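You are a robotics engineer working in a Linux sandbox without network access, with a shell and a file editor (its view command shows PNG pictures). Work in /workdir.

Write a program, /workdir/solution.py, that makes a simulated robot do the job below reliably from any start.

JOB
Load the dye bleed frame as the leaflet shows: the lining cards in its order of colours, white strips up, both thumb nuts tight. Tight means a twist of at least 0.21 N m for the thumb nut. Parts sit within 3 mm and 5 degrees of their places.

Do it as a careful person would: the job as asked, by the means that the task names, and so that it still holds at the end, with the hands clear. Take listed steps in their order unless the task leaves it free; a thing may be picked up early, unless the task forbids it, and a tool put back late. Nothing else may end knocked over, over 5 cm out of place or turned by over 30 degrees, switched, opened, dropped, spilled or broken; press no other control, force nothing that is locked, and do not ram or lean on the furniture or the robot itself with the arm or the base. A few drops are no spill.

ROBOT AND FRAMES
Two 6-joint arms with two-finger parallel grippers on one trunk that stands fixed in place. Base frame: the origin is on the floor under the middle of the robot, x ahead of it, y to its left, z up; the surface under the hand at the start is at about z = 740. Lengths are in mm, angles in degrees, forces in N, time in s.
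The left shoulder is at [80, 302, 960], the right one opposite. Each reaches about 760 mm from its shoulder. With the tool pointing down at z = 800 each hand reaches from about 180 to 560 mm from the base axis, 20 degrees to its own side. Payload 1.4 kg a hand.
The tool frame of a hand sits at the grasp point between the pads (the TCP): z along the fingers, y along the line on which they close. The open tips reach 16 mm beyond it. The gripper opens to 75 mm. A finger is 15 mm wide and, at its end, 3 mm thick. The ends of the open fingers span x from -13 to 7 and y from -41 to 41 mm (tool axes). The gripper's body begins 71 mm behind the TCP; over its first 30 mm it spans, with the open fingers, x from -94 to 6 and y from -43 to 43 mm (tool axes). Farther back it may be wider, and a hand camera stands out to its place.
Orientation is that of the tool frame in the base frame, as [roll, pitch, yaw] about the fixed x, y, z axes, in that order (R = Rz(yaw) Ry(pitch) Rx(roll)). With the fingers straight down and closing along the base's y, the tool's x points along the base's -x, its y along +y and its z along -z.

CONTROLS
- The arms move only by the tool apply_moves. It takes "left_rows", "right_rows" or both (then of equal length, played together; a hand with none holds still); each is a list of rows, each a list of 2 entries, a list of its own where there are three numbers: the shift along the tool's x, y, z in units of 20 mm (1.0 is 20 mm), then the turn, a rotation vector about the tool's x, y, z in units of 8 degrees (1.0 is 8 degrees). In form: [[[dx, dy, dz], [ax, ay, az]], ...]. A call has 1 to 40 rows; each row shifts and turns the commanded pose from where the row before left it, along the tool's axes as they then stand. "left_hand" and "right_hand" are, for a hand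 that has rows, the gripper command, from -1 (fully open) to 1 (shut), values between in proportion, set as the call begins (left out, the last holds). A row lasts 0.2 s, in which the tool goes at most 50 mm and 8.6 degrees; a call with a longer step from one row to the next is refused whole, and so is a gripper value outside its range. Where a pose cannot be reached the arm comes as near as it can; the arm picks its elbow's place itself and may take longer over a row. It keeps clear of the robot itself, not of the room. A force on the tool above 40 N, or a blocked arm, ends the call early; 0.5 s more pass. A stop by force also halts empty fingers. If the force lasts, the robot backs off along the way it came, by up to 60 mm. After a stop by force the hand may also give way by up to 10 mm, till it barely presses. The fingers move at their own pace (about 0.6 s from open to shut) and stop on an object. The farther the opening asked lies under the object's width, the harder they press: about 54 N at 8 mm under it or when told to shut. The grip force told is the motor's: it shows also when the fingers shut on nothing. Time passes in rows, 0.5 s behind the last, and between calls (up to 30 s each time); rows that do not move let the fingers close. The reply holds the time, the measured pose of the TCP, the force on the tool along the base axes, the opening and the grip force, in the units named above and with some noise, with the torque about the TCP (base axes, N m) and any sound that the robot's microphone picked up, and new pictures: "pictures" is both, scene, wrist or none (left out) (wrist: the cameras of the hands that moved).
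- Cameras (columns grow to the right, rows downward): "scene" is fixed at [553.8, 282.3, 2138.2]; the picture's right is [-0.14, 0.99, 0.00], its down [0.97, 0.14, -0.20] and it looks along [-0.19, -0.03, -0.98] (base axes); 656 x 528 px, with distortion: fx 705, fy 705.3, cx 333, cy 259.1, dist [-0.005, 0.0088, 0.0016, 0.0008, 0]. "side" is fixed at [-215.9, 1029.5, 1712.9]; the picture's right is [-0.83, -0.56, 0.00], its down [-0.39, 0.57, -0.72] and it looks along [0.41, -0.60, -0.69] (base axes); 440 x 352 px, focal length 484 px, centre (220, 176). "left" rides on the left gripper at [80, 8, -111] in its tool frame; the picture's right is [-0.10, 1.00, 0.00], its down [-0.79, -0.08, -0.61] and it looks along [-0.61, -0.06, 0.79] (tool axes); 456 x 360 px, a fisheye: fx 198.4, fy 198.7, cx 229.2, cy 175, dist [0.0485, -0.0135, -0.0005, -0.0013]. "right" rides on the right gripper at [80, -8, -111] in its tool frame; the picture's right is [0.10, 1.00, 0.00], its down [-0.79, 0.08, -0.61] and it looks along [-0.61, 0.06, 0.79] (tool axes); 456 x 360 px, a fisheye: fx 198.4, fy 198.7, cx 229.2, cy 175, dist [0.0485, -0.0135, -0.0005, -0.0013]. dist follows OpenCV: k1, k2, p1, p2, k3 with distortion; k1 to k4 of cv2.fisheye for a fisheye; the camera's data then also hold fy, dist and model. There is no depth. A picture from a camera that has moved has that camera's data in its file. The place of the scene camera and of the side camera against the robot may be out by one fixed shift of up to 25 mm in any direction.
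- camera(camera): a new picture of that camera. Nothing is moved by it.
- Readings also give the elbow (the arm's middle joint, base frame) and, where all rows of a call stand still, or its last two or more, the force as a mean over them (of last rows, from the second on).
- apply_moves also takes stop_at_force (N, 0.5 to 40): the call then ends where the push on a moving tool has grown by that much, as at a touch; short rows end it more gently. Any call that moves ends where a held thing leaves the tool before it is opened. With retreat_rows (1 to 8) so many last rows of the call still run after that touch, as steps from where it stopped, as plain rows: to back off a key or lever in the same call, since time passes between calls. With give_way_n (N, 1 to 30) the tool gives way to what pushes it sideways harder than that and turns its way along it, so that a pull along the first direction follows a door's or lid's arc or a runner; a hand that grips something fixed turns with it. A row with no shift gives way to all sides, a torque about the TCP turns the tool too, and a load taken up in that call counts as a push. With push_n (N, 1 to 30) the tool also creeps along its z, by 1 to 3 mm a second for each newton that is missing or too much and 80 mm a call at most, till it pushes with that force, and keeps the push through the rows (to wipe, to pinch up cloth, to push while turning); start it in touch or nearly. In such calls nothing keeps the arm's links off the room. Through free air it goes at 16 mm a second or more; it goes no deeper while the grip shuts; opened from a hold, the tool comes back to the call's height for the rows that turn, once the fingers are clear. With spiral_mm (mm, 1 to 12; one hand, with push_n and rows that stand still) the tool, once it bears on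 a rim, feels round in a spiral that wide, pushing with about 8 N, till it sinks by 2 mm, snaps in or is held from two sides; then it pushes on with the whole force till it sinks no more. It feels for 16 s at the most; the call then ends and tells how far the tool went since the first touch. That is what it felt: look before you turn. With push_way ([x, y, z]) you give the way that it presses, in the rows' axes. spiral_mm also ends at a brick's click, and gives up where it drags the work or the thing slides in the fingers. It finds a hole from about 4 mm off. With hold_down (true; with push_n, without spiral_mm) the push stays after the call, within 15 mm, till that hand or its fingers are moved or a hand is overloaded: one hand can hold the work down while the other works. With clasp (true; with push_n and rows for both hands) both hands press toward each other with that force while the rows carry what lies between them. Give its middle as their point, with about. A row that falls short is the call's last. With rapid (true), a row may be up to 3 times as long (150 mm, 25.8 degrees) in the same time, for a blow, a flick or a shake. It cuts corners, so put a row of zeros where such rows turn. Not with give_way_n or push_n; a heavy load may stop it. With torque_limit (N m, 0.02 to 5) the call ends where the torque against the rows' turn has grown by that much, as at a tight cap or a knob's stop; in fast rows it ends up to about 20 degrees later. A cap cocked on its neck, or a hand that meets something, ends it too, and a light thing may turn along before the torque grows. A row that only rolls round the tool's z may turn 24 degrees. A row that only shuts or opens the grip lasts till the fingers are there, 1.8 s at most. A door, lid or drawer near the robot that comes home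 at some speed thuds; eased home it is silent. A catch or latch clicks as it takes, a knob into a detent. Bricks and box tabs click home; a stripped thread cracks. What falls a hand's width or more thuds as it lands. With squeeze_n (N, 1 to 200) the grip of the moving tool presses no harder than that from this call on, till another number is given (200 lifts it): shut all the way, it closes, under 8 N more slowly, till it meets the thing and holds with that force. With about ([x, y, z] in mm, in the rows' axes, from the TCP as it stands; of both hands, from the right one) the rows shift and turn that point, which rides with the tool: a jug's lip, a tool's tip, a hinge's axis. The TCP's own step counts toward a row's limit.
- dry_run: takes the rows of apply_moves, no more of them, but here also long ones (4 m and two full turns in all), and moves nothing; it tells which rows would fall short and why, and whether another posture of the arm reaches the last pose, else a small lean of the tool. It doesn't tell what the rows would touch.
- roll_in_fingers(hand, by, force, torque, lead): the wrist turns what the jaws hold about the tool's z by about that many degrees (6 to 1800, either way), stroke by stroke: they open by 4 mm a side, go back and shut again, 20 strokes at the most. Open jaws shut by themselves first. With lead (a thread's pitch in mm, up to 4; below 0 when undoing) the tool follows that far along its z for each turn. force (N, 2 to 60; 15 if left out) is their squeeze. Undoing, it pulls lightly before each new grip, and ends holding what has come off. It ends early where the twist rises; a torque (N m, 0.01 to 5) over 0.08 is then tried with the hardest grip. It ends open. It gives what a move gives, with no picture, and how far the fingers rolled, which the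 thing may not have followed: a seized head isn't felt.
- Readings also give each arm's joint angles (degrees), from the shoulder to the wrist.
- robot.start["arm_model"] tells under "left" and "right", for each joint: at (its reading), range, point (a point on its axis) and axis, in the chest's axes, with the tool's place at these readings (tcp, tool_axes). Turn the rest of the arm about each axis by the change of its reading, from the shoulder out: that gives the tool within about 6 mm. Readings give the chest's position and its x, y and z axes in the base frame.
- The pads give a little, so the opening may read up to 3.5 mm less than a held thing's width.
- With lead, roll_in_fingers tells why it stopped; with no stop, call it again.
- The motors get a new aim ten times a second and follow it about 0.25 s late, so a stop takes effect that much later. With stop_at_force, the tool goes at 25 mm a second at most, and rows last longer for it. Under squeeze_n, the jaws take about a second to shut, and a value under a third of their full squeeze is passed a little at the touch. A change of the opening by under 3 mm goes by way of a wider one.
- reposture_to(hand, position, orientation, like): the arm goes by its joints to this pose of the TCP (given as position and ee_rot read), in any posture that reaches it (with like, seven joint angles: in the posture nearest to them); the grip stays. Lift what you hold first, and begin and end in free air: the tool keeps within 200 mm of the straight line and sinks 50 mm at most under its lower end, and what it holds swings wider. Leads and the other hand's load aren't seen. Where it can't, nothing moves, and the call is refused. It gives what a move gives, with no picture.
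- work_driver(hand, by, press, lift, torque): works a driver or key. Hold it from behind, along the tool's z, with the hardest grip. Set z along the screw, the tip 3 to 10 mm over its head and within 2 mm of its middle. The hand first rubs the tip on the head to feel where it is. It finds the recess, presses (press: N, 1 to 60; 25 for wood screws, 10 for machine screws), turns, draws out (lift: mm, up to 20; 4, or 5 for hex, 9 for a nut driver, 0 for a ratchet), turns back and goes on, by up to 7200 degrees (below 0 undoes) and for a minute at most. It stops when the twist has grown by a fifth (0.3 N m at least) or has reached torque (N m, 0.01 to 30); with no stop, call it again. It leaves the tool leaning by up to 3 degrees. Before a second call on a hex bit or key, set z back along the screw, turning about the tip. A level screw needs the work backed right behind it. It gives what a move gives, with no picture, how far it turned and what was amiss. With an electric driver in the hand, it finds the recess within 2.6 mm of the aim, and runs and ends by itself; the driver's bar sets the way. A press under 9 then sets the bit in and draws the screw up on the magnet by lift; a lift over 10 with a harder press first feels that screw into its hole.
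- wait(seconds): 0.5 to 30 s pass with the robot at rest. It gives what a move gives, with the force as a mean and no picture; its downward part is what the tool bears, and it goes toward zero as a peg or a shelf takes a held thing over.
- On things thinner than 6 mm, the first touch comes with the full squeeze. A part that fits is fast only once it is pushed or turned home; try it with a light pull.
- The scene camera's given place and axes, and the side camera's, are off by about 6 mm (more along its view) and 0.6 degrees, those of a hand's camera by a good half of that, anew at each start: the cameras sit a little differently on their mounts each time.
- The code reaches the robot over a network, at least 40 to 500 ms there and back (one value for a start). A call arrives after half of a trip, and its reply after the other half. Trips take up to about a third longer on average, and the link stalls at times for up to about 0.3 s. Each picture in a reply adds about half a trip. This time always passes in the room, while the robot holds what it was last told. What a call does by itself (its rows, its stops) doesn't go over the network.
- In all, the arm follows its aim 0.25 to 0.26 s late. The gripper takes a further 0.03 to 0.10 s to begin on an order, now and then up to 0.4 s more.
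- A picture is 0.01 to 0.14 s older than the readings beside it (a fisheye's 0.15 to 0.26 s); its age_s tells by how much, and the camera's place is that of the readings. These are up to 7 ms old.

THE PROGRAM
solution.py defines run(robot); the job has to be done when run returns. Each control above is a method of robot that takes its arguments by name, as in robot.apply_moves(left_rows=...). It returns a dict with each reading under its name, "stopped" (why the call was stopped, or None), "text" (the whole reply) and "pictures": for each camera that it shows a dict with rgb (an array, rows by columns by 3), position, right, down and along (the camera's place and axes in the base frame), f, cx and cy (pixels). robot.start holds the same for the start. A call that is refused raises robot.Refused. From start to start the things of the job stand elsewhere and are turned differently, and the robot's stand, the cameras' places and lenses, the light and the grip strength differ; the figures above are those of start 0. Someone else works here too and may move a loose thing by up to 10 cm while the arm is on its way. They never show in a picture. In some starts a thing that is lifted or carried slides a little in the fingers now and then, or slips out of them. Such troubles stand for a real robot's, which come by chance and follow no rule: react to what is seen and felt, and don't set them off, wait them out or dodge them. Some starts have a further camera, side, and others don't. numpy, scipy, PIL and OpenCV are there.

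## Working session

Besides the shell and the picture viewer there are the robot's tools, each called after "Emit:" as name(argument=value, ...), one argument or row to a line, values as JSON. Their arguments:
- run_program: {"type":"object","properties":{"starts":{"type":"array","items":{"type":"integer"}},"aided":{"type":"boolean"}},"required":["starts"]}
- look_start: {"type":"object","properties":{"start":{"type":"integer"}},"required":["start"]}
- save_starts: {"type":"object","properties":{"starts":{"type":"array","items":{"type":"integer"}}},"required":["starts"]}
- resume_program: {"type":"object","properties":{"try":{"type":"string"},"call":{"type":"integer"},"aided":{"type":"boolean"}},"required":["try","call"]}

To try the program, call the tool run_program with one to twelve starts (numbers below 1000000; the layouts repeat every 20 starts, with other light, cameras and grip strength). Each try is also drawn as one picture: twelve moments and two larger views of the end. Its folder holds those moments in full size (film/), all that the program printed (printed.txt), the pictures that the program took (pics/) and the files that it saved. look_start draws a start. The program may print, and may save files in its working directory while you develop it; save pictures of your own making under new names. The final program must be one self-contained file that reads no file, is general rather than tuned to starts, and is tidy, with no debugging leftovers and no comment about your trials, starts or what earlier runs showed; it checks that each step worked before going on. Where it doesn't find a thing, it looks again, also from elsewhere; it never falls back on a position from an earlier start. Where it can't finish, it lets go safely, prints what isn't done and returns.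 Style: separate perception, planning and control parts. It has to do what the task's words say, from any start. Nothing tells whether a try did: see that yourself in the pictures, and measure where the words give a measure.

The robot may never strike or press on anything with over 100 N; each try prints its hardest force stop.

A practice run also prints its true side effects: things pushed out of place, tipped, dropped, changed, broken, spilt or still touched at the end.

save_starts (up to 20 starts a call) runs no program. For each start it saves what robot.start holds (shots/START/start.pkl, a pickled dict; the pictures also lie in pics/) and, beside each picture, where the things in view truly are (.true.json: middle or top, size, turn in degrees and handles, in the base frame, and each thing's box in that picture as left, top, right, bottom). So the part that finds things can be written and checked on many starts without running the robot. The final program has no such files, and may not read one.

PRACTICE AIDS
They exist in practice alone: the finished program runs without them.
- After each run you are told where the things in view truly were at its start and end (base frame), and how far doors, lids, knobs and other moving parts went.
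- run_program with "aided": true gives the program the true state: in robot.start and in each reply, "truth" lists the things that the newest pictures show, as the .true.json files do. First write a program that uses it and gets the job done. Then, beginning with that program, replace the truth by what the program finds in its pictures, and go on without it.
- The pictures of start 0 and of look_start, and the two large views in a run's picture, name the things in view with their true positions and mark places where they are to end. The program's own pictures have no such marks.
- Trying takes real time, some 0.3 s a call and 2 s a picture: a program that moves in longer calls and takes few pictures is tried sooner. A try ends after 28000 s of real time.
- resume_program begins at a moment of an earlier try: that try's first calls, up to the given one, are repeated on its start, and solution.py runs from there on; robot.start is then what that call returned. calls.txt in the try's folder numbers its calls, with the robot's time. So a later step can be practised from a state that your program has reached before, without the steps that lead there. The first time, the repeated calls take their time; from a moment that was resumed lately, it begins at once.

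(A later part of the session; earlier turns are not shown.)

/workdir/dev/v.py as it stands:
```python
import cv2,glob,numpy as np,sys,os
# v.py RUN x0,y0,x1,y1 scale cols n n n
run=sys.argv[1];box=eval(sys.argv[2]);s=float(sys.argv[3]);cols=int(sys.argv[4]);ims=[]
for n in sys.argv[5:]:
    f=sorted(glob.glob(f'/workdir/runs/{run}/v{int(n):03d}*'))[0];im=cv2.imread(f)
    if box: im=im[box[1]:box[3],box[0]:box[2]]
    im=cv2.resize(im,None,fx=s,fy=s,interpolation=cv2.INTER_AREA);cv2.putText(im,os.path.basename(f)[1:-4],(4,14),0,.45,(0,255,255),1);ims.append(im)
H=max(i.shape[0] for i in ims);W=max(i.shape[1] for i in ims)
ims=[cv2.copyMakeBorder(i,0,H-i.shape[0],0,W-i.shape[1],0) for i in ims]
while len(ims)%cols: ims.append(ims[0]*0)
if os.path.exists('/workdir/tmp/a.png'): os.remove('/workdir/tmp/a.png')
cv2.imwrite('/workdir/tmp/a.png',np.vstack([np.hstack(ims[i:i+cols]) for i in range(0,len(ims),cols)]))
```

```bash
cd /workdir && for s in 1000 1002 1005 1010 1012 1014; do echo "--- $s"; grep -A3 "SLID" runs/020_start$s/out.txt | grep "SLID\|held\| at " | cut -c1-120; done; echo; grep -B6 "TROUBLE" runs/020_start1005/out.txt | cut -c1-120 | head -9; grep -B3 "TROUBLE" runs/020_start1017/out.txt | cut -c1-120 | head -5; sed -n '/CAUGHT 86/,$p' runs/020_start1010/out.txt | grep " at \|excess" | cut -c1-120 | head -12
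```

```text
--- 1000
 274.3 #122     SLID from sup 0.79 ev 12
 274.3 #122     held pin [ 0.27  0.13  3.05  0.24 -0.12  0.  ] sup 0.97 ev 15 z 41.2 v049
 283.7 #124     held pin [-0.49 -0.11 -0.07 -0.17  0.34 -0.  ] sup 0.92 ev 16 z 51.2 v051
 506.8 #229     SLID from sup 0.70 ev 29
 506.8 #229     held plate [-1.04  0.05  0.26  0.17 -0.39  0.06] sup 0.81 ev 37 z 88.4 v089
 506.8 #229       at [-0.  -0.2 88.8] T-est [ 1.2 -0.5  0.2] tilt 1/1 dyaw -0.2
--- 1002
 343.0 #189     SLID from sup 0.77 ev 50
 343.0 #189     held red card [-5.86 -0.36  4.77 -0.04 -0.99  1.04] sup 0.93 ev 67 z 39.2 v073
 343.0 #189 !!! TROUBLE the red card cannot be put in as it is held
--- 1005
 309.7 #145     SLID from sup 0.70 ev 21
 309.7 #145     held plate [-0.83 -0.17 -0.03  0.1  -0.85  0.07] sup 0.76 ev 25 z 103.8 v060
 309.7 #145       at [ -1.2  -1.1 104.7] T-est [1.2 0.1 0.3] tilt 0/1 dyaw -0.1
 373.4 #170     SLID from sup 0.78 ev 34
 373.4 #170     held red card [-2.02 -1.33  1.79 -1.71 -2.63 -1.62] sup 0.81 ev 38 z 37.7 v067
 379.0 #172     held red card [-0.69  0.29  0.2   0.04  0.14 -0.03] sup 0.77 ev 42 z 103.0 v069
 457.0 #204     SLID from sup 0.77 ev 25
 457.0 #204     held plate [-0.81  0.01 -0.05  0.44 -0.73  0.26] sup 0.79 ev 28 z 83.6 v083
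 457.0 #204       at [ 1.3 -0.7 85.2] T-est [ 0.7 -0.3  0.8] tilt 0/0 dyaw -0.3
--- 1010
1048.2 #548     SLID from sup 0.59 ev 7
1048.2 #548     held plate [ 0.86 -0.09  1.42  0.2   0.08 -0.18] sup 0.83 ev 25 z 35.4 v235
1057.1 #550     held plate [ 0.27 -0.1  -0.13  0.33  0.01  0.06] sup 0.85 ev 33 z 103.3 v237
--- 1012
 313.3 #181     SLID from sup 0.58 ev 26
 313.3 #181     held red card [ 2.62 -0.19  1.24  0.32 -0.93  0.23] sup 0.96 ev 68 z 37.0 v071
 320.2 #183     held red card [-0.06 -0.02 -0.06  0.01  0.06  0.09] sup 0.93 ev 67 z 103.9 v073
 525.0 #282     SLID from sup 0.30 ev -20
 525.0 #282     held yellow card [-0.72  0.36 -4.94  0.2   0.19 -0.17] sup 0.87 ev 52 z 92.2 v108
 525.0 #282       at [-4.8  2.  92.9] T-est [-0.8 -0.5 -0.4] tilt 1/1 dyaw -0.5
--- 1014
 377.6 #207     SLID from sup 0.87 ev 47
 377.6 #207     held red card [-5.29 -0.09  3.82 -0.27 -1.09 -0.5 ] sup 0.88 ev 49 z 38.6 v075
 383.4 #209     held red card [-0.48  0.06  0.29  0.31  0.26  0.05] sup 0.87 ev 59 z 105.8 v077

 521.7 #239 FELL low acrylic plate [ 1. -1. 30.] tilt 0 yaw 1.0
 521.7 #239 === FILL 7 green card
 521.7 #239 pick left green card [284.22 -75.62 752.  ]
 531.7 #242     level green card [-2.02 -1.97  3.85  0.26  0.12  0.13] sup 0.65 ev 23 z 15.9 v099
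 531.7 #242     level green card [-0.86  0.86  0.72  0.31  0.63  0.57] sup 0.60 ev 24 z 12.7 v100
 535.0 #244     level green card [-5.02 -0.87 -2.16  0.11  0.54  0.58] sup 0.47 ev 12 z 9.8 v101
 535.0 #244 !!! TROUBLE the green card is not where it was
 544.1 #246 survey [('base', 465, 132, 0), ('tray', 379, -140, 0), ('tray', 401, 448, 0), ('pin t', 272, 188, 0), ('gree
 544.1 #247 === FILL 7 green card
 249.5 #119   let go at [ -26.64   35.24    4.65   -0.1     0.04 -120.09] [ 1.2 -0.3  3.4]
 254.0 #122     level base [-0.35 -0.07  0.6  -0.03  0.16 -0.14] sup 0.91 ev 117 z 0.6 v046
 254.0 #122     seated pin [-0.85 -1.04  4.29  0.05 -0.09  0.  ] sup 0.65 ev 3 z 9.0 v047
 254.0 #122 !!! TROUBLE the pin does not sit right
--
 869.1 #427       at [ -0.8  -0.7 104.3] T-est [ 2.1 -0.8  0.7] tilt 0/1 dyaw -0.2
 871.8 #429       at [ 1.   2.6 88. ] T-est [ 1.2 -0.6  1. ] tilt 1/0 dyaw -0.6
 876.7 #433       at [-0.4 -1.4 88.2] T-est [ 1.8 -0.1  0.8] tilt 1/1 dyaw -0.1
 881.6 #437       at [-1.1  0.6 88.3] T-est [1.9 0.1 0.7] tilt 0/0 dyaw 0.5
 884.1 #439       at [-0.5  0.3 88.3] T-est [ 1.9 -0.4  0.7] tilt 0/1 dyaw 0.0
 888.6 #442       at [ 0.3  0.4 84.6] T-est [1.8 0.2 1.4] tilt 0/0 dyaw 0.1
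 888.6 #442   excess -1.0 [0.  0.5 6.3]
 892.7 #445       at [  0.9   0.8 103.1] T-est [ 1.2 -0.2  0.9] tilt 0/0 dyaw -0.1
 895.4 #447       at [ 0.6  0.5 88.5] T-est [1.6 0.1 0.5] tilt 0/0 dyaw 0.2
 901.8 #452       at [-0.3 -1.6 88.1] T-est [1.7 0.1 0.9] tilt 0/0 dyaw 0.3
 904.3 #454       at [-0.5 -0.9 88.4] T-est [ 1.9 -0.6  0.6] tilt 0/0 dyaw 0.4
 908.9 #457       at [ 0.8 -0.1 84.7] T-est [ 1.3 -0.7  1.3] tilt 0/0 dyaw -0.3
```

```bash
cd /workdir && grep -B9 "343.0 #189 !!!" runs/020_start1002/out.txt | cut -c1-120; python3 dev/v.py 020_start1002 300,130,620,400 1.3 3 71 72 73 && cp tmp/a.png tmp/b.png && python3 dev/v.py 020_start1005 300,130,620,400 1.3 3 99 100 101 && python3 -c "
import cv2,numpy as np
cv2.imwrite('tmp/c.png',np.vstack([cv2.imread('tmp/b.png'),cv2.imread('tmp/a.png')]))"
```

```text
 314.2 #174 === FILL 5 red card
 314.2 #174 pick left red card [ 417.56 -134.5   752.  ]
 324.5 #177     level red card [-5.61 -1.8   2.46  0.05  1.86 -0.47] sup 0.78 ev 69 z 14.5 v070
 326.9 #179     level red card [-1.75 -3.84  0.81  1.06  1.52 -1.72] sup 0.71 ev 52 z 12.8 v071
 329.6 #181     level red card [-0.95  0.79  0.35  0.25  1.19  1.29] sup 0.63 ev 42 z 12.4 v072
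 332.4 #183     settle True [ 0.01  0.96 -0.12 -0.03  0.57  0.04]
 340.4 #187   shut 56.7 tips [10.38  9.98 15.58 15.17] [ 0.3 -1.2  1. ]
 343.0 #189     SLID from sup 0.77 ev 50
 343.0 #189     held red card [-5.86 -0.36  4.77 -0.04 -0.99  1.04] sup 0.93 ev 67 z 39.2 v073
 343.0 #189 !!! TROUBLE the red card cannot be put in as it is held
```

View /workdir/tmp/c.png

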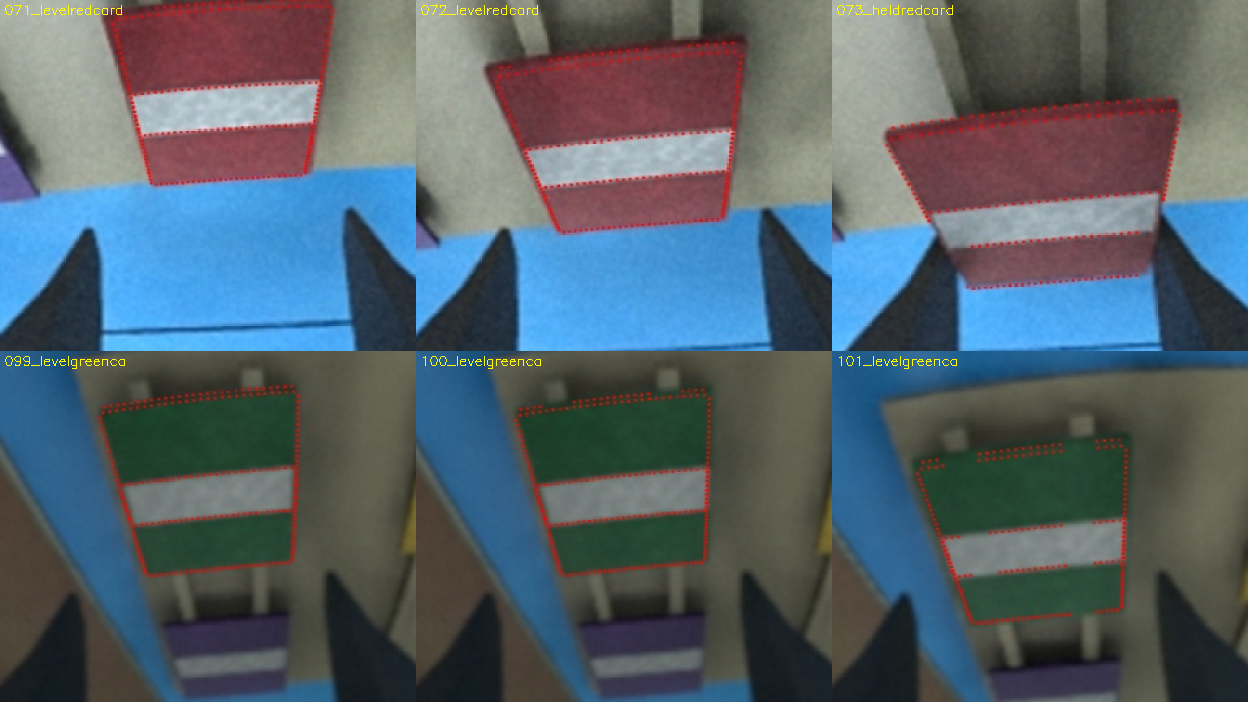

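```bash
cd /workdir && wc -l src/*.py && cat mk.sh && cat src/10*.py src/30*.py src/35*.py
```

```text
   83 src/10_geometry.py
   77 src/20_arm_model.py
  129 src/30_solids.py
   49 src/35_kit.py
  227 src/40_edges.py
  102 src/42_spotting.py
   81 src/45_calibration.py
  255 src/47_world.py
  360 src/50_planning.py
  190 src/60_control.py
   90 src/65_insertion.py
  344 src/70_job.py
 1987 total
#!/bin/sh
# mk.sh final | mk.sh [LIMIT [SNAPSHOT]]
cd /workdir
if [ "$1" = final ]; then cat src/*.py > solution.py
else (cat src/*.py dev/trace.py; echo "LIMIT=${1:-99};RESUME='$2'") > solution.py; fi
python3 -c "import ast;ast.parse(open('solution.py').read())"; python3 -m pyflakes solution.py 2>/dev/null | head
import copy
import functools
import itertools

import cv2
import numpy as np
from scipy.optimize import least_squares
from scipy.spatial.transform import Rotation

# ======================================================================================
# Geometry. A pose is a 4 x 4 matrix; lengths are in mm and angles in degrees.
# ======================================================================================

BENCH = 740.0
ORIGIN, UP = np.zeros(3), np.array([0.0, 0.0, 1.0])
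inv = np.linalg.inv
norm = np.linalg.norm


def shift(x=0.0, y=0.0, z=0.0):
    pose = np.eye(4)
    pose[:3, 3] = x, y, z
    return pose


def turn(x=0.0, y=0.0, z=0.0):
    """The turn by a rotation vector."""
    pose = np.eye(4)
    pose[:3, :3] = cv2.Rodrigues(np.radians([x, y, z]))[0]
    return pose


def motion(step, pivot=ORIGIN):
    """The pose for six numbers: the shift of the pivot and a rotation vector."""
    return shift(*(pivot + step[:3])) @ turn(*step[3:]) @ shift(*-pivot)


def as_step(pose, pivot=ORIGIN):
    return np.r_[apply(pose, pivot) - pivot, Rotation.from_matrix(pose[:3, :3]).as_rotvec(degrees=True)]


def lying(x, y, yaw=0.0, height=0.0):
    """The pose of a level thing at some height over the bench."""
    return shift(x, y, BENCH + height) @ turn(z=yaw)


def apply(pose, points):
    return np.asarray(points, float) @ pose[:3, :3].T + pose[:3, 3]


def yaw_of(pose):
    return np.degrees(np.arctan2(pose[1, 0], pose[0, 0]))


def tilt_of(pose):
    return np.degrees(np.arccos(np.clip(pose[2, 2], -1, 1)))


def height_of(pose):
    return pose[2, 3] - BENCH


def levelled(pose, height=None):
    return lying(pose[0, 3], pose[1, 3], yaw_of(pose), height_of(pose) if height is None else height)


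def wrap(angle, period=360.0):
    return (angle + period / 2) % period - period / 2


def span(radius, step=1.0):
    return step * np.arange(-(radius // step), radius // step + 1)


def unit(vector):
    return vector / (norm(vector, axis=-1, keepdims=True) + 1e-12)


def pointing(yaw=0.0, lean=0.0, side=0.0):
    """Fingers down, leant about their closing line away from the hand's camera, and tilted sideways."""
    return turn(z=yaw) @ turn(x=side) @ turn(y=-lean) @ np.diag([-1.0, 1.0, -1.0, 1.0])


# ======================================================================================
# Solids, of which the things of the kit are modelled. An outline is a list of rows
# (point, direction, tone); seen from the eye, the solid lies to the left of the direction,
# and the tone tells whether it is lighter (1) or darker (-1) than what is beside it.
# ======================================================================================

EDGE_SPACING = 2.0


def line(start, end, tone, trim=1.5):
    length = norm(end - start)
    along = np.linspace(trim, length - trim, max(2, int(length / EDGE_SPACING)))[:, None]
    direction = (end - start) / length
    return np.hstack([start + along * direction, np.tile(np.r_[direction, tone], (len(along), 1))])


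def circle(x, y, z, radius, tone):
    angle = np.linspace(0, 2 * np.pi, max(18, int(2 * np.pi * radius / EDGE_SPACING)), endpoint=False)
    cos, sin, one = np.cos(angle), np.sin(angle), np.ones_like(angle)
    return np.column_stack([x + radius * cos, y + radius * sin, z * one, -sin, cos, 0 * one, tone * one])


def reversed_outline(outline):
    return outline * [1, 1, 1, -1, -1, -1, 1]


NO_OUTLINE = np.zeros((0, 7))


class Block:
    """A box. Of its edges, "top" traces the upper rim, "all" also the silhouette below it."""

    def __init__(self, length, width, bottom, top, x=0.0, y=0.0, traced="top", tone=0, tint=None):
        self.low = np.array([x - length / 2, y - width / 2, bottom])
        self.high = np.array([x + length / 2, y + width / 2, top])
        self.top, self.traced, self.tone, self.tint = top, traced, tone, tint
        self.reach = np.hypot(abs(x) + length / 2, abs(y) + width / 2)
        self.planes = np.vstack([np.c_[np.eye(3), self.high], np.c_[-np.eye(3), -self.low]])

    def covers(self, points):
        return np.all((points[..., :2] >= self.low[:2]) & (points[..., :2] <= self.high[:2]), axis=-1)

    def corners(self):
        return np.array(list(itertools.product(*zip(self.low, self.high))))

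    def outline(self, eye):
        if not self.traced:
            return NO_OUTLINE
        (x0, y0, z0), (x1, y1, z1) = self.low, self.high
        rim = np.array([[x1, y0, z1], [x1, y1, z1], [x0, y1, z1], [x0, y0, z1]])
        facing = [eye[0] > x1, eye[1] > y1, eye[0] < x0, eye[1] < y0]
        drop = (z1 - z0) * UP
        edges = []
        for start, end, side_shows in zip(rim, np.roll(rim, -1, axis=0), facing):
            edges.append(line(start, end, 0 if side_shows else self.tone))
            if side_shows and self.traced == "all":
                edges.append(line(start - drop, end - drop, self.tone))
        return np.vstack(edges)


class Mark:
    """A circle on a face: the mouth of a hole or the rim of a bush."""

    planes = None

    def __init__(self, radius, top, x=0.0, y=0.0, tone=-1, tint=None):
        self.radius, self.top, self.centre = radius, top, np.array([x, y])
        self.tone, self.tint, self.reach = tone, tint, np.hypot(x, y) + radius

    def covers(self, points):
        return norm(points[..., :2] - self.centre, axis=-1) <= self.radius

    def corners(self):
        return circle(*self.centre, self.top, self.radius, 0)[:, :3]

    def outline(self, eye):
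        return circle(*self.centre, self.top, self.radius, self.tone)


class Rod(Mark):
    """An upright cylinder. Its "sides" and its rims at "top" and "bottom" can be traced."""

    def __init__(self, radius, bottom, top, x=0.0, y=0.0, traced=("sides",), tone=0, tint=None, chamfer=0.0):
        super().__init__(radius, top, x, y, tone, tint)
        self.bottom, self.traced, self.chamfer = bottom, traced, chamfer
        angle = np.radians(np.arange(0, 360, 30))
        normals = np.c_[np.cos(angle), np.sin(angle)]
        self.planes = np.vstack([np.c_[normals, 0 * angle, normals @ self.centre + radius * np.cos(np.pi / 12)],
                                 [0, 0, 1, top - chamfer], [0, 0, -1, -bottom - chamfer]])

    def corners(self):
        rim = super().corners()
        return np.vstack([rim, rim - (self.top - self.bottom) * UP])

    def outline(self, eye):
        edges = [NO_OUTLINE]
        to_eye = eye[:2] - self.centre
        distance = max(norm(to_eye), self.radius + 1e-3)
        low, high = self.bottom + self.chamfer, self.top - self.chamfer
        if "sides" in self.traced:
            inward = self.radius / distance
            across = np.array([-to_eye[1], to_eye[0]]) * np.sqrt(1 - inward ** 2)
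            for sign, start, end in ((1, low, high), (-1, high, low)):
                foot = self.centre + (to_eye * inward + sign * across) * inward
                edges.append(line(np.r_[foot, start], np.r_[foot, end], self.tone))
        for name, z in (("top", high), ("bottom", low)):
            if name in self.traced:
                rim = circle(*self.centre, z, self.radius, self.tone)
                near = (rim[:, :2] - self.centre) @ to_eye > self.radius ** 2
                if name == "top":
                    rim[near, 6] = 0
                    edges.append(rim[~near] if self.chamfer else rim)
                else:
                    edges.append(rim[near])
        return np.vstack(edges)


def hides(solid, eye, points, margin):
    """Which points the solid, grown by the margin, hides from the eye (all in its frame)."""
    if solid.planes is None:
        return np.zeros(len(points), bool)
    normals, limits = solid.planes[:, :3], solid.planes[:, 3] + margin
    rate = (points - eye) @ normals.T
    crossing = (limits - normals @ eye) / np.where(np.abs(rate) < 1e-9, 1e-9, rate)
    enter = np.where(rate <= -1e-9, crossing, 0.0).max(axis=1)
    leave = np.where(rate > -1e-9, crossing, 1.0).min(axis=1)
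    return enter < np.minimum(leave, 1.0)


# ======================================================================================
# The kit. A part's frame lies in the middle of its underside, x along its length.
# ======================================================================================


class Kind:
    """A kind of thing: its solids, the height of its upper face, its width, and the turn after
    which it looks the same (0 for round things)."""

    def __init__(self, name, solids, face, width, period=180):
        self.name, self.solids, self.face, self.width, self.period = name, solids, face, width, period
        self.is_round = period == 0


HOLES = [(27.0, 35.0), (27.0, -35.0), (-27.0, 35.0), (-27.0, -35.0)]
STUDS = [(43.0, 0.0), (-43.0, 0.0)]
DECK, HOLE_FLOOR, PIN_TOP, STUD_TOP, TRAY_FLOOR, RAIL_TOP = 18.0, 4.0, 64.0, 86.0, 4.0, 12.0

MOUTHS = [Mark(5.4, DECK, *hole) for hole in HOLES]
SHANKS = [Rod(4, DECK, STUD_TOP, *stud) for stud in STUDS]
BASE = Kind("base", [Block(129.6, 95.7, 0, DECK, tint="filled")] + MOUTHS + SHANKS
            + [Block(14, 70, 0, DECK - 1, end, traced=None, tint="plain") for end in (-52, 52)], DECK, 96)
PIN = Kind("pin", [Rod(5, 0, 60, traced=("sides", "top", "bottom"), chamfer=1.5)], 60, 10, 0)
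PLATE = Kind("plate", [Block(76, 58, 0, 6, traced="all", tint="pale")], 6, 58)
CARDS = {colour: Kind(colour + " card", [Block(75, 57, 0, 3, traced="all", tint=colour),
                                         Block(19, 57, 3, 3, tone=1, tint="plain")], 3, 57)
         for colour in ("red", "green", "yellow", "purple")}
TOP_PLATE = Kind("top plate", [Block(116, 56, 0, 8, traced="all", tone=-1, tint="dark")]
                 + [Mark(4.7, 8, *stud, tone=0) for stud in STUDS], 8, 56)
WASHER = Kind("washer", [Rod(12, 0, 3, traced=("top", "bottom"), tint="yellow"), Mark(4.5, 3, tone=0)], 3, 24, 0)
NUT = Kind("thumb nut", [Rod(14, 5, 16, traced=("sides", "top", "bottom"), tone=-1, tint="dark"),
                         Rod(9, 0, 5, traced=(), tone=-1), Mark(6.9, 16, tone=1, tint="bright"), Mark(4.3, 16)],
           16, 28, 0)
LOOSE_PARTS = {**dict.fromkeys(CARDS.values(), 1), TOP_PLATE: 1, PLATE: 5, NUT: 2, WASHER: 2}

TRAY_ROWS = (-100.0, 0.0, 100.0)
RAILS = [row + side for row in TRAY_ROWS for side in (-16.0, 16.0)]
RAIL = Kind("rail", [Block(20, 5.6, 0, RAIL_TOP - TRAY_FLOOR)], RAIL_TOP - TRAY_FLOOR, 5.6)
TRAY = Kind("tray", [Block(210, 270, 0, TRAY_FLOOR, tint="filled")]
            + [Block(189, 5.6, TRAY_FLOOR, RAIL_TOP, 0, rail) for rail in RAILS], TRAY_FLOOR, 210)
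PIN_SOCKETS = [(x, 21.5) for x in (-66.0, -22.0, 22.0, 66.0)]
WASHER_STANDS = [(-30.0, -25.0), (30.0, -25.0)]
PIN_TRAY = Kind("pin tray", [Block(228, 83, 0, TRAY_FLOOR, tint="filled"), Block(168, 26, TRAY_FLOOR, 18, 0, 21.5)]
                + [Block(14, 26, TRAY_FLOOR, RAIL_TOP, *stand, traced=None, tint="yellow") for stand in WASHER_STANDS],
                TRAY_FLOOR, 83, 360)
LEAFLET_HEIGHT, LEAFLET_SLOPE, LEAFLET_ROW = 303.0, 60.0, 88.0
LEAFLET = Kind("leaflet", [Block(LEAFLET_HEIGHT, 425, -20, 0)], 0, 425, 360)
```

```bash
cd /workdir && cat src/40*.py src/42*.py
```

```text
# ======================================================================================
# Perception: pictures, and the fitting of outlines to their edges.
# ======================================================================================

EDGE_NOISE = 0.45
FAINTEST_EDGE = 0.03
LEAST_SUPPORT = 0.55


class View:
    """A picture with its camera's pose. `blind` marks the pixels that are to be ignored, `dark`
    those in which anything shows lighter than its background."""

    def __init__(self, picture, pose, blind=None):
        self.picture, self.pose = picture, pose
        self.rgb = picture["rgb"]
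        self.light = cv2.GaussianBlur((self.rgb.astype(np.float32) / 255) ** 2.2, (0, 0), 0.6)
        self.dark = np.zeros(self.rgb.shape[:2], bool)
        self.blind = self.dark if blind is None else blind

    def tints(self):
        return tint_shares(self)

    def project(self, points):
        return project(self.picture, apply(inv(self.pose), points))

    def shows(self, pixels):
        rows, columns = self.blind.shape
        u, v = np.moveaxis(np.round(pixels).astype(int), -1, 0)
        inside = (u >= 3) & (u < columns - 3) & (v >= 3) & (v < rows - 3)
        return inside & ~self.blind[np.clip(v, 0, rows - 1), np.clip(u, 0, columns - 1)]

    def covered(self, shapes):
        """The pixels that some (solids, pose) pairs cover."""
        mask = np.zeros(self.blind.shape, np.uint8)
        for solids, pose in shapes:
            for solid in solids:
                pixels = self.project(apply(pose, solid.corners()))
                cv2.fillConvexPoly(mask, cv2.convexHull(np.round(pixels).astype(np.int32)), 1)
        return mask > 0

    def without(self, shapes):
        """The same view, blind to what the shapes hide."""
        view = copy.copy(self)
        view.blind = self.blind | self.covered(shapes)
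        return view

    def against(self, holes):
        """The same view, knowing of some dark holes and blind to their rims."""
        view = copy.copy(self)
        view.dark = self.covered(holes)
        view.blind = self.blind | (cv2.dilate(view.dark.astype(np.uint8), np.ones((5, 5), np.uint8)) > view.dark)
        return view

    def within(self, corners):
        """The same view, blind to what lies outside the convex hull of some points."""
        view, mask = copy.copy(self), np.zeros(self.blind.shape, np.uint8)
        cv2.fillConvexPoly(mask, cv2.convexHull(np.round(self.project(corners)).astype(np.int32)), 1)
        view.blind = self.blind | (cv2.dilate(mask, np.ones((7, 7), np.uint8)) == 0)
        return view

    def contrast(self, pixels, normals, offsets, tones):
        """The change of light across edges, sampled along their normals at the given offsets."""
        across = np.r_[offsets - 0.5, offsets + 0.5]
        values = sample(self.light, pixels[:, None] + across[None, :, None] * normals[:, None])
        inner, outer = np.split(values, 2, axis=1)
        size = norm(inner - outer, axis=2)
        right_way = (inner - outer).sum(axis=2) * tones[:, None] >= 0
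        return size * right_way, np.sqrt((inner + outer).mean(axis=2).clip(0) + 0.04)

    def edges(self, pixels, normals, tones, radius):
        """Where edges lie along each normal, and how strong they are (0 where there is none)."""
        offsets, (u, v) = np.arange(-radius - 0.5, radius + 0.51, 0.25), np.round(pixels).astype(int).T
        tones = np.where(self.dark[v, u], 1, tones)
        size, level = self.contrast(pixels, normals, offsets, tones)
        before, here, after = size[:, :-4], size[:, 2:-2], size[:, 4:]
        peak = (here >= size[:, 1:-3]) & (here > size[:, 3:-1]) & (before > 0) & (after > 0)
        refined = 0.25 * (after - before) / np.maximum(2 * here - before - after, 1e-6)
        strength = here / level[:, 2:-2]
        return offsets[2:-2] + refined.clip(-0.3, 0.3), strength * (peak & (strength > FAINTEST_EDGE))


def camera_pose(picture):
    return np.vstack([np.column_stack([picture[name] for name in ("right", "down", "along", "position")]), [0, 0, 0, 1]])


def project(picture, points):
    """Pixels of points that are given in the camera's axes."""
    x, y, z = np.moveaxis(points, -1, 0)
    k = picture.get("dist", np.zeros(5))
    if picture.get("model") == "fisheye":
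        radius = np.hypot(x, y) + 1e-9
        angle = np.arctan2(radius, z)
        scale = angle * np.polyval([k[3], k[2], k[1], k[0], 1.0], angle ** 2) / radius
        x, y = x * scale, y * scale
    else:
        x, y = x / np.maximum(z, 1.0), y / np.maximum(z, 1.0)
        square = np.minimum(x * x + y * y, 2.0)
        scale = np.polyval([k[4], k[1], k[0], 1.0], square)
        x, y = (x * scale + 2 * k[2] * x * y + k[3] * (square + 2 * x * x),
                y * scale + k[2] * (square + 2 * y * y) + 2 * k[3] * x * y)
    return np.stack([picture["f"] * x + picture["cx"], picture.get("fy", picture["f"]) * y + picture["cy"]], -1)


def sample(image, pixels, interpolation=cv2.INTER_CUBIC):
    return cv2.remap(image, pixels.astype(np.float32), None, interpolation, borderMode=cv2.BORDER_REPLICATE)


def hand_mask(picture, mount, opening):
    """The pixels of a hand camera's picture that show the hand itself, or nothing."""
    mask = np.zeros(picture["rgb"].shape[:2], np.uint8)
    finger = np.vstack([FINGER_OUTLINE, FINGER_ROOT]) + [0, opening / 2, 0]
    for sign in (1, -1):
        corners = project(picture, apply(inv(mount), finger * [1, sign, 1]))
        cv2.fillPoly(mask, [np.round(corners).astype(np.int32)], 1)
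    mask[int(project(picture, apply(inv(mount), [0, 0, -52]))[1]):] = 1
    rows, columns = np.indices(mask.shape)
    mask[np.hypot(columns - picture["cx"], rows - picture["cy"]) > 1.1 * picture["f"]] = 1
    return cv2.dilate(mask, np.ones((7, 7), np.uint8)) > 0


def visible_outline(view, solids, pose, others=()):
    """The outline of the solids without what they, other (solids, pose) pairs or the hand hide."""
    eye = apply(inv(pose), view.pose[:3, 3])
    outline = np.vstack([solid.outline(eye) for solid in solids])
    outline = outline[view.shows(view.project(apply(pose, outline[:, :3])))]
    for group, place, margin in [(solids, pose, -0.3)] + [(*other, 1.2) for other in others]:
        into = inv(place) @ pose
        points, viewer = apply(into, outline[:, :3]), apply(into, eye)
        hidden = np.zeros(len(outline), bool)
        for solid in group:
            hidden |= hides(solid, viewer, points, margin)
        outline = outline[~hidden]
    return outline


def in_picture(view, outline, pose):
    """Pixels of an outline, and the normals that point out of the solid."""
    pixels = view.project(apply(pose, outline[:, :3]))
    along = unit(view.project(apply(pose, outline[:, :3] + 0.1 * outline[:, 3:6])) - pixels)
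    return pixels, np.c_[-along[:, 1], along[:, 0]]


def search(view, solids, pose, ranges, others=(), pivot=ORIGIN):
    """The pose, among all combinations of six ranges of steps, whose outline meets most edges."""
    outline = visible_outline(view, solids, pose, others)
    if len(outline) < 6:
        return pose
    outline = outline[::1 + len(outline) // 150]
    _, normals = in_picture(view, outline, pose)
    smooth = cv2.GaussianBlur(np.sqrt(view.light), (0, 0), 0.9)
    slopes = [cv2.Sobel(smooth, cv2.CV_32F, *order, scale=1 / 8) for order in ((1, 0), (0, 1))]
    shifts = np.array(list(itertools.product(*ranges[:3])), float)
    best_score, best = -np.inf, pose
    for turns in itertools.product(*ranges[3:]):
        turned = motion(np.r_[ORIGIN, turns], pivot)
        pixels = view.project(apply(pose, apply(turned, outline[:, :3])[None] + shifts[:, None]))
        du, dv = (sample(slope, pixels, cv2.INTER_LINEAR) for slope in slopes)
        across = du * normals[:, :1] + dv * normals[:, 1:]
        along = du * normals[:, 1:] - dv * normals[:, :1]
        size = norm(across, axis=2) * (across.sum(axis=2) * outline[:, 6] <= 0)
        size = (size - norm(along, axis=2)).clip(0)
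        scores = (size / (size + 0.04) * view.shows(pixels)).mean(axis=1)
        if scores.max() > best_score:
            best_score, best = scores.max(), pose @ shift(*shifts[scores.argmax()]) @ turned
    return best


class Fit:
    """A fitted pose, the share of the outline that has an edge, the evidence that speaks for it
    (clear edges less missing ones), and the edges' information."""

    def __init__(self, pose, support=0.0, evidence=0.0, information=None):
        self.pose, self.support, self.evidence, self.information = pose, support, evidence, information


def fit(view, solids, pose, spread, others=(), expected=None, radii=(3.0, 2.0, 1.25, 1.25), pivot=ORIGIN):
    """Moves the outline onto the picture's edges; `spread` ties its six freedoms to `expected`."""
    expected = pose if expected is None else expected
    stiffness = np.diag(1 / np.square(np.asarray(spread, float)))
    for radius in radii:
        outline = visible_outline(view, solids, pose, others)
        if len(outline) < 6:
            return Fit(pose)
        pixels, normals = in_picture(view, outline, pose)
        effects = np.column_stack([
            ((view.project(apply(pose @ motion(step, pivot), outline[:, :3])) - pixels) * normals).sum(axis=1)
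            for step in 0.01 * np.eye(6)]) / 0.01
        offsets, strengths = view.edges(pixels, normals, outline[:, 6], radius)
        strayed, change, rows = as_step(inv(expected) @ pose, pivot), np.zeros(6), np.arange(len(outline))
        for scale in radius * np.array([0.7, 0.5, 0.35, 0.35]):
            misses = offsets - (effects @ change)[:, None]
            chosen = (np.sqrt(strengths) * np.exp(-(misses / radius) ** 2)).argmax(axis=1)
            miss, strength = misses[rows, chosen], strengths[rows, chosen]
            weights = strength / (strength + 0.04) / (1 + (miss / scale) ** 2) ** 2 / EDGE_NOISE ** 2
            information = effects.T @ (weights[:, None] * effects)
            change = np.linalg.solve(information + stiffness,
                                     effects.T @ (weights * offsets[rows, chosen]) - stiffness @ strayed)
        pose = pose @ motion(change, pivot)
    met, clarity = (strength > 0) & (np.abs(miss) < 0.7), strength / (strength + 0.04) * np.exp(-(miss / 0.8) ** 2)
    return Fit(pose, met.mean(), np.sum(clarity - 0.3), information)


class Fingers:
    """The outline of both fingers at some opening."""

    planes = None

    def __init__(self, opening):
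        corners = FINGER_OUTLINE + [0, opening / 2, 0]
        one = np.vstack([line(start, end, -1, trim=0.8) for start, end in zip(corners[:-1], corners[1:])])
        self.edges = np.vstack([one, reversed_outline(one * [1, -1, 1, 1, -1, 1, 1])])

    def outline(self, eye):
        return self.edges


def measure_mount(picture, side, opening):
    """The hand camera's true pose in the tool frame, from where it sees the fingers."""
    view, fingers = View(picture, np.eye(4)), [Fingers(opening)]
    nominal = inv(camera_mount(side))
    start = search(view, fingers, nominal, [span(9), span(9), span(5, 5), [0], [0], [0]])
    found = fit(view, fingers, start, [4, 4, 4, 0.3, 0.3, 0.3], expected=nominal, radii=(5, 4, 3, 2, 1.25, 1.25))
    return inv(found.pose), found.support


# ======================================================================================
# Perception: spotting things by their colours, in a picture redrawn as seen from above.
# ======================================================================================

# Each tint as log(red / green), log(blue / green) and log(brightness / the bench's).
PALETTE = [("bench", -0.75, 0.28, 0.0), ("bench", -0.42, 0.20, 0.2), ("bench", -0.85, 0.30, -0.4),
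           ("tan", 0.02, -0.16, 0.25), ("tan", 0.04, -0.20, -0.1), ("tan", 0.05, -0.22, -0.4), ("tan", 0.28, -0.17, -0.4),
           ("pale", -0.03, -0.03, 0.45), ("pale", -0.06, 0.01, 0.0),
           ("dark", -0.05, 0.03, -0.8), ("dark", -0.45, 0.22, -0.8),
           ("yellow", 0.15, -0.58, 0.0), ("yellow", 0.12, -0.45, -0.5), ("yellow", 0.02, -0.33, 0.5),
           ("red", 0.62, 0.02, -0.55), ("green", -0.52, -0.36, -0.55), ("purple", 0.24, 0.48, -0.75)]
TINTS = sorted({entry[0] for entry in PALETTE})
SHADING = {"pale": 0.6, "dark": -0.6}


def tint_shares(view):
    """For each tint, a one in the pixels whose colour is nearest to it. "filled" marks all that
    is not bare bench, "plain" what is pale or tan; "shade" is the logarithm of the brightness."""
    red, green, blue = np.moveaxis(cv2.GaussianBlur(view.rgb.astype(np.float32), (0, 0), 0.6) + 4, -1, 0)
    colour = np.log(np.dstack([red / green, blue / green, 0.3 * red + 0.59 * green + 0.11 * blue]))
    bench = colour[(blue > 1.5 * red) & (green > 1.2 * red) & (blue > 70)]
    _, cast, brightness = np.median(bench, axis=0) - PALETTE[0][1:] if len(bench) > 500 else (0, 0, np.log(140))
    colour -= np.float32([0, np.clip(cast, -0.06, 0.06), brightness])
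    nearest = np.argmin([norm((colour - entry[1:]) * [1, 1, 0.4], axis=2) for entry in PALETTE], axis=0)
    labels = np.array([TINTS.index(entry[0]) for entry in PALETTE])[nearest]
    shares = {tint: (labels == index).astype(np.float32) for index, tint in enumerate(TINTS)}
    return dict(shares, filled=1 - shares["bench"], plain=shares["pale"] + shares["tan"],
                bright=shares["pale"] + shares["tan"] + shares["yellow"], shade=colour[..., 2])


class Chart:
    """A view's tints on a square grid that lies in the x-y plane of a pose."""

    def __init__(self, view, pose, half_size, cell):
        self.view, self.cell = view, cell
        self.points = apply(pose, grid(*half_size, cell))
        self.pixels = view.project(self.points)
        self.seen = view.shows(self.pixels)

    def share(self, tint):
        return sample(self.view.tints[tint], self.pixels, cv2.INTER_LINEAR) * self.seen

    def bench_outline(self):
        """The corners of the convex hull of what shows of the bench."""
        bare = cv2.morphologyEx((self.share("bench") > 0.5).astype(np.uint8), cv2.MORPH_OPEN, np.ones((7, 7)))
        return cv2.convexHull(self.points[bare > 0, :2].astype(np.float32))[:, 0]


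def grid(half_x, half_y, cell):
    x, y = span(half_x, cell), span(half_y, cell)
    return np.dstack(np.meshgrid(x, y, indexing="ij") + (np.zeros((len(x), len(y))),))


def depth_within(corners, points):
    """How far points lie inside a convex outline."""
    along = unit(np.roll(corners, -1, axis=0) - corners)
    inward = np.c_[-along[:, 1], along[:, 0]]
    return (points[..., :2] @ inward.T - (corners * inward).sum(axis=1)).min(axis=-1)


def stencils(solids, yaw, cell):
    """Weights for the mean over each tint of a thing, and for the mean over a band around it."""
    radius = max(solid.reach for solid in solids) + 5 * cell + 4
    points = apply(turn(z=-yaw), grid(radius, radius, cell))
    painted = np.full(points.shape[:2], "", object)
    for solid in solids:
        if solid.tint:
            painted[solid.covers(points)] = solid.tint
    distance = cv2.distanceTransform((painted == "").astype(np.uint8), cv2.DIST_L2, 3) * cell
    areas = {tint: painted == tint for tint in set(painted.ravel()) - {""}}
    areas["around"] = (distance > 1.5 * cell) & (distance < 3 * cell + 4)
    return {name: (area / area.sum()).astype(np.float32) for name, area in areas.items()}


def spot(view, kind, centre, half_size, cell, count=1, allowed=None):
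    """The best matches of a kind of thing that lies at the height of `centre`: (score, pose)."""
    chart, body = Chart(view, shift(*centre[:2], centre[2] + kind.face), half_size, cell), kind.solids[0]
    shares = {solid.tint: chart.share(solid.tint) for solid in kind.solids if solid.tint}
    shade = chart.share("shade").clip(-1.0, 0.6)
    best, best_yaw = np.zeros(shade.shape), np.zeros(shade.shape)
    for yaw in [0.0] if kind.is_round else np.arange(0.0, kind.period, 4.0):
        weights = stencils(kind.solids, yaw, cell)
        around = weights.pop("around")
        score = mean_by(shares[body.tint] + SHADING.get(body.tint, 0.0) * shade, weights.pop(body.tint) - around)
        for tint, inside in weights.items():
            score *= 0.3 + 0.7 * np.sqrt(mean_by(shares[tint], inside).clip(0))
        best_yaw[score > best] = yaw
        best = np.maximum(best, score)
    if allowed is not None:
        best *= allowed(chart.points)
    found = []
    for _ in range(count):
        at = np.unravel_index(best.argmax(), best.shape)
        found.append((best[at], lying(*chart.points[at][:2], best_yaw[at], centre[2] - BENCH)))
        best[norm(chart.points - chart.points[at], axis=2) < 0.9 * kind.width] = 0
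    return found


def mean_by(image, weights):
    return cv2.filter2D(image, -1, weights, borderType=cv2.BORDER_CONSTANT)
```

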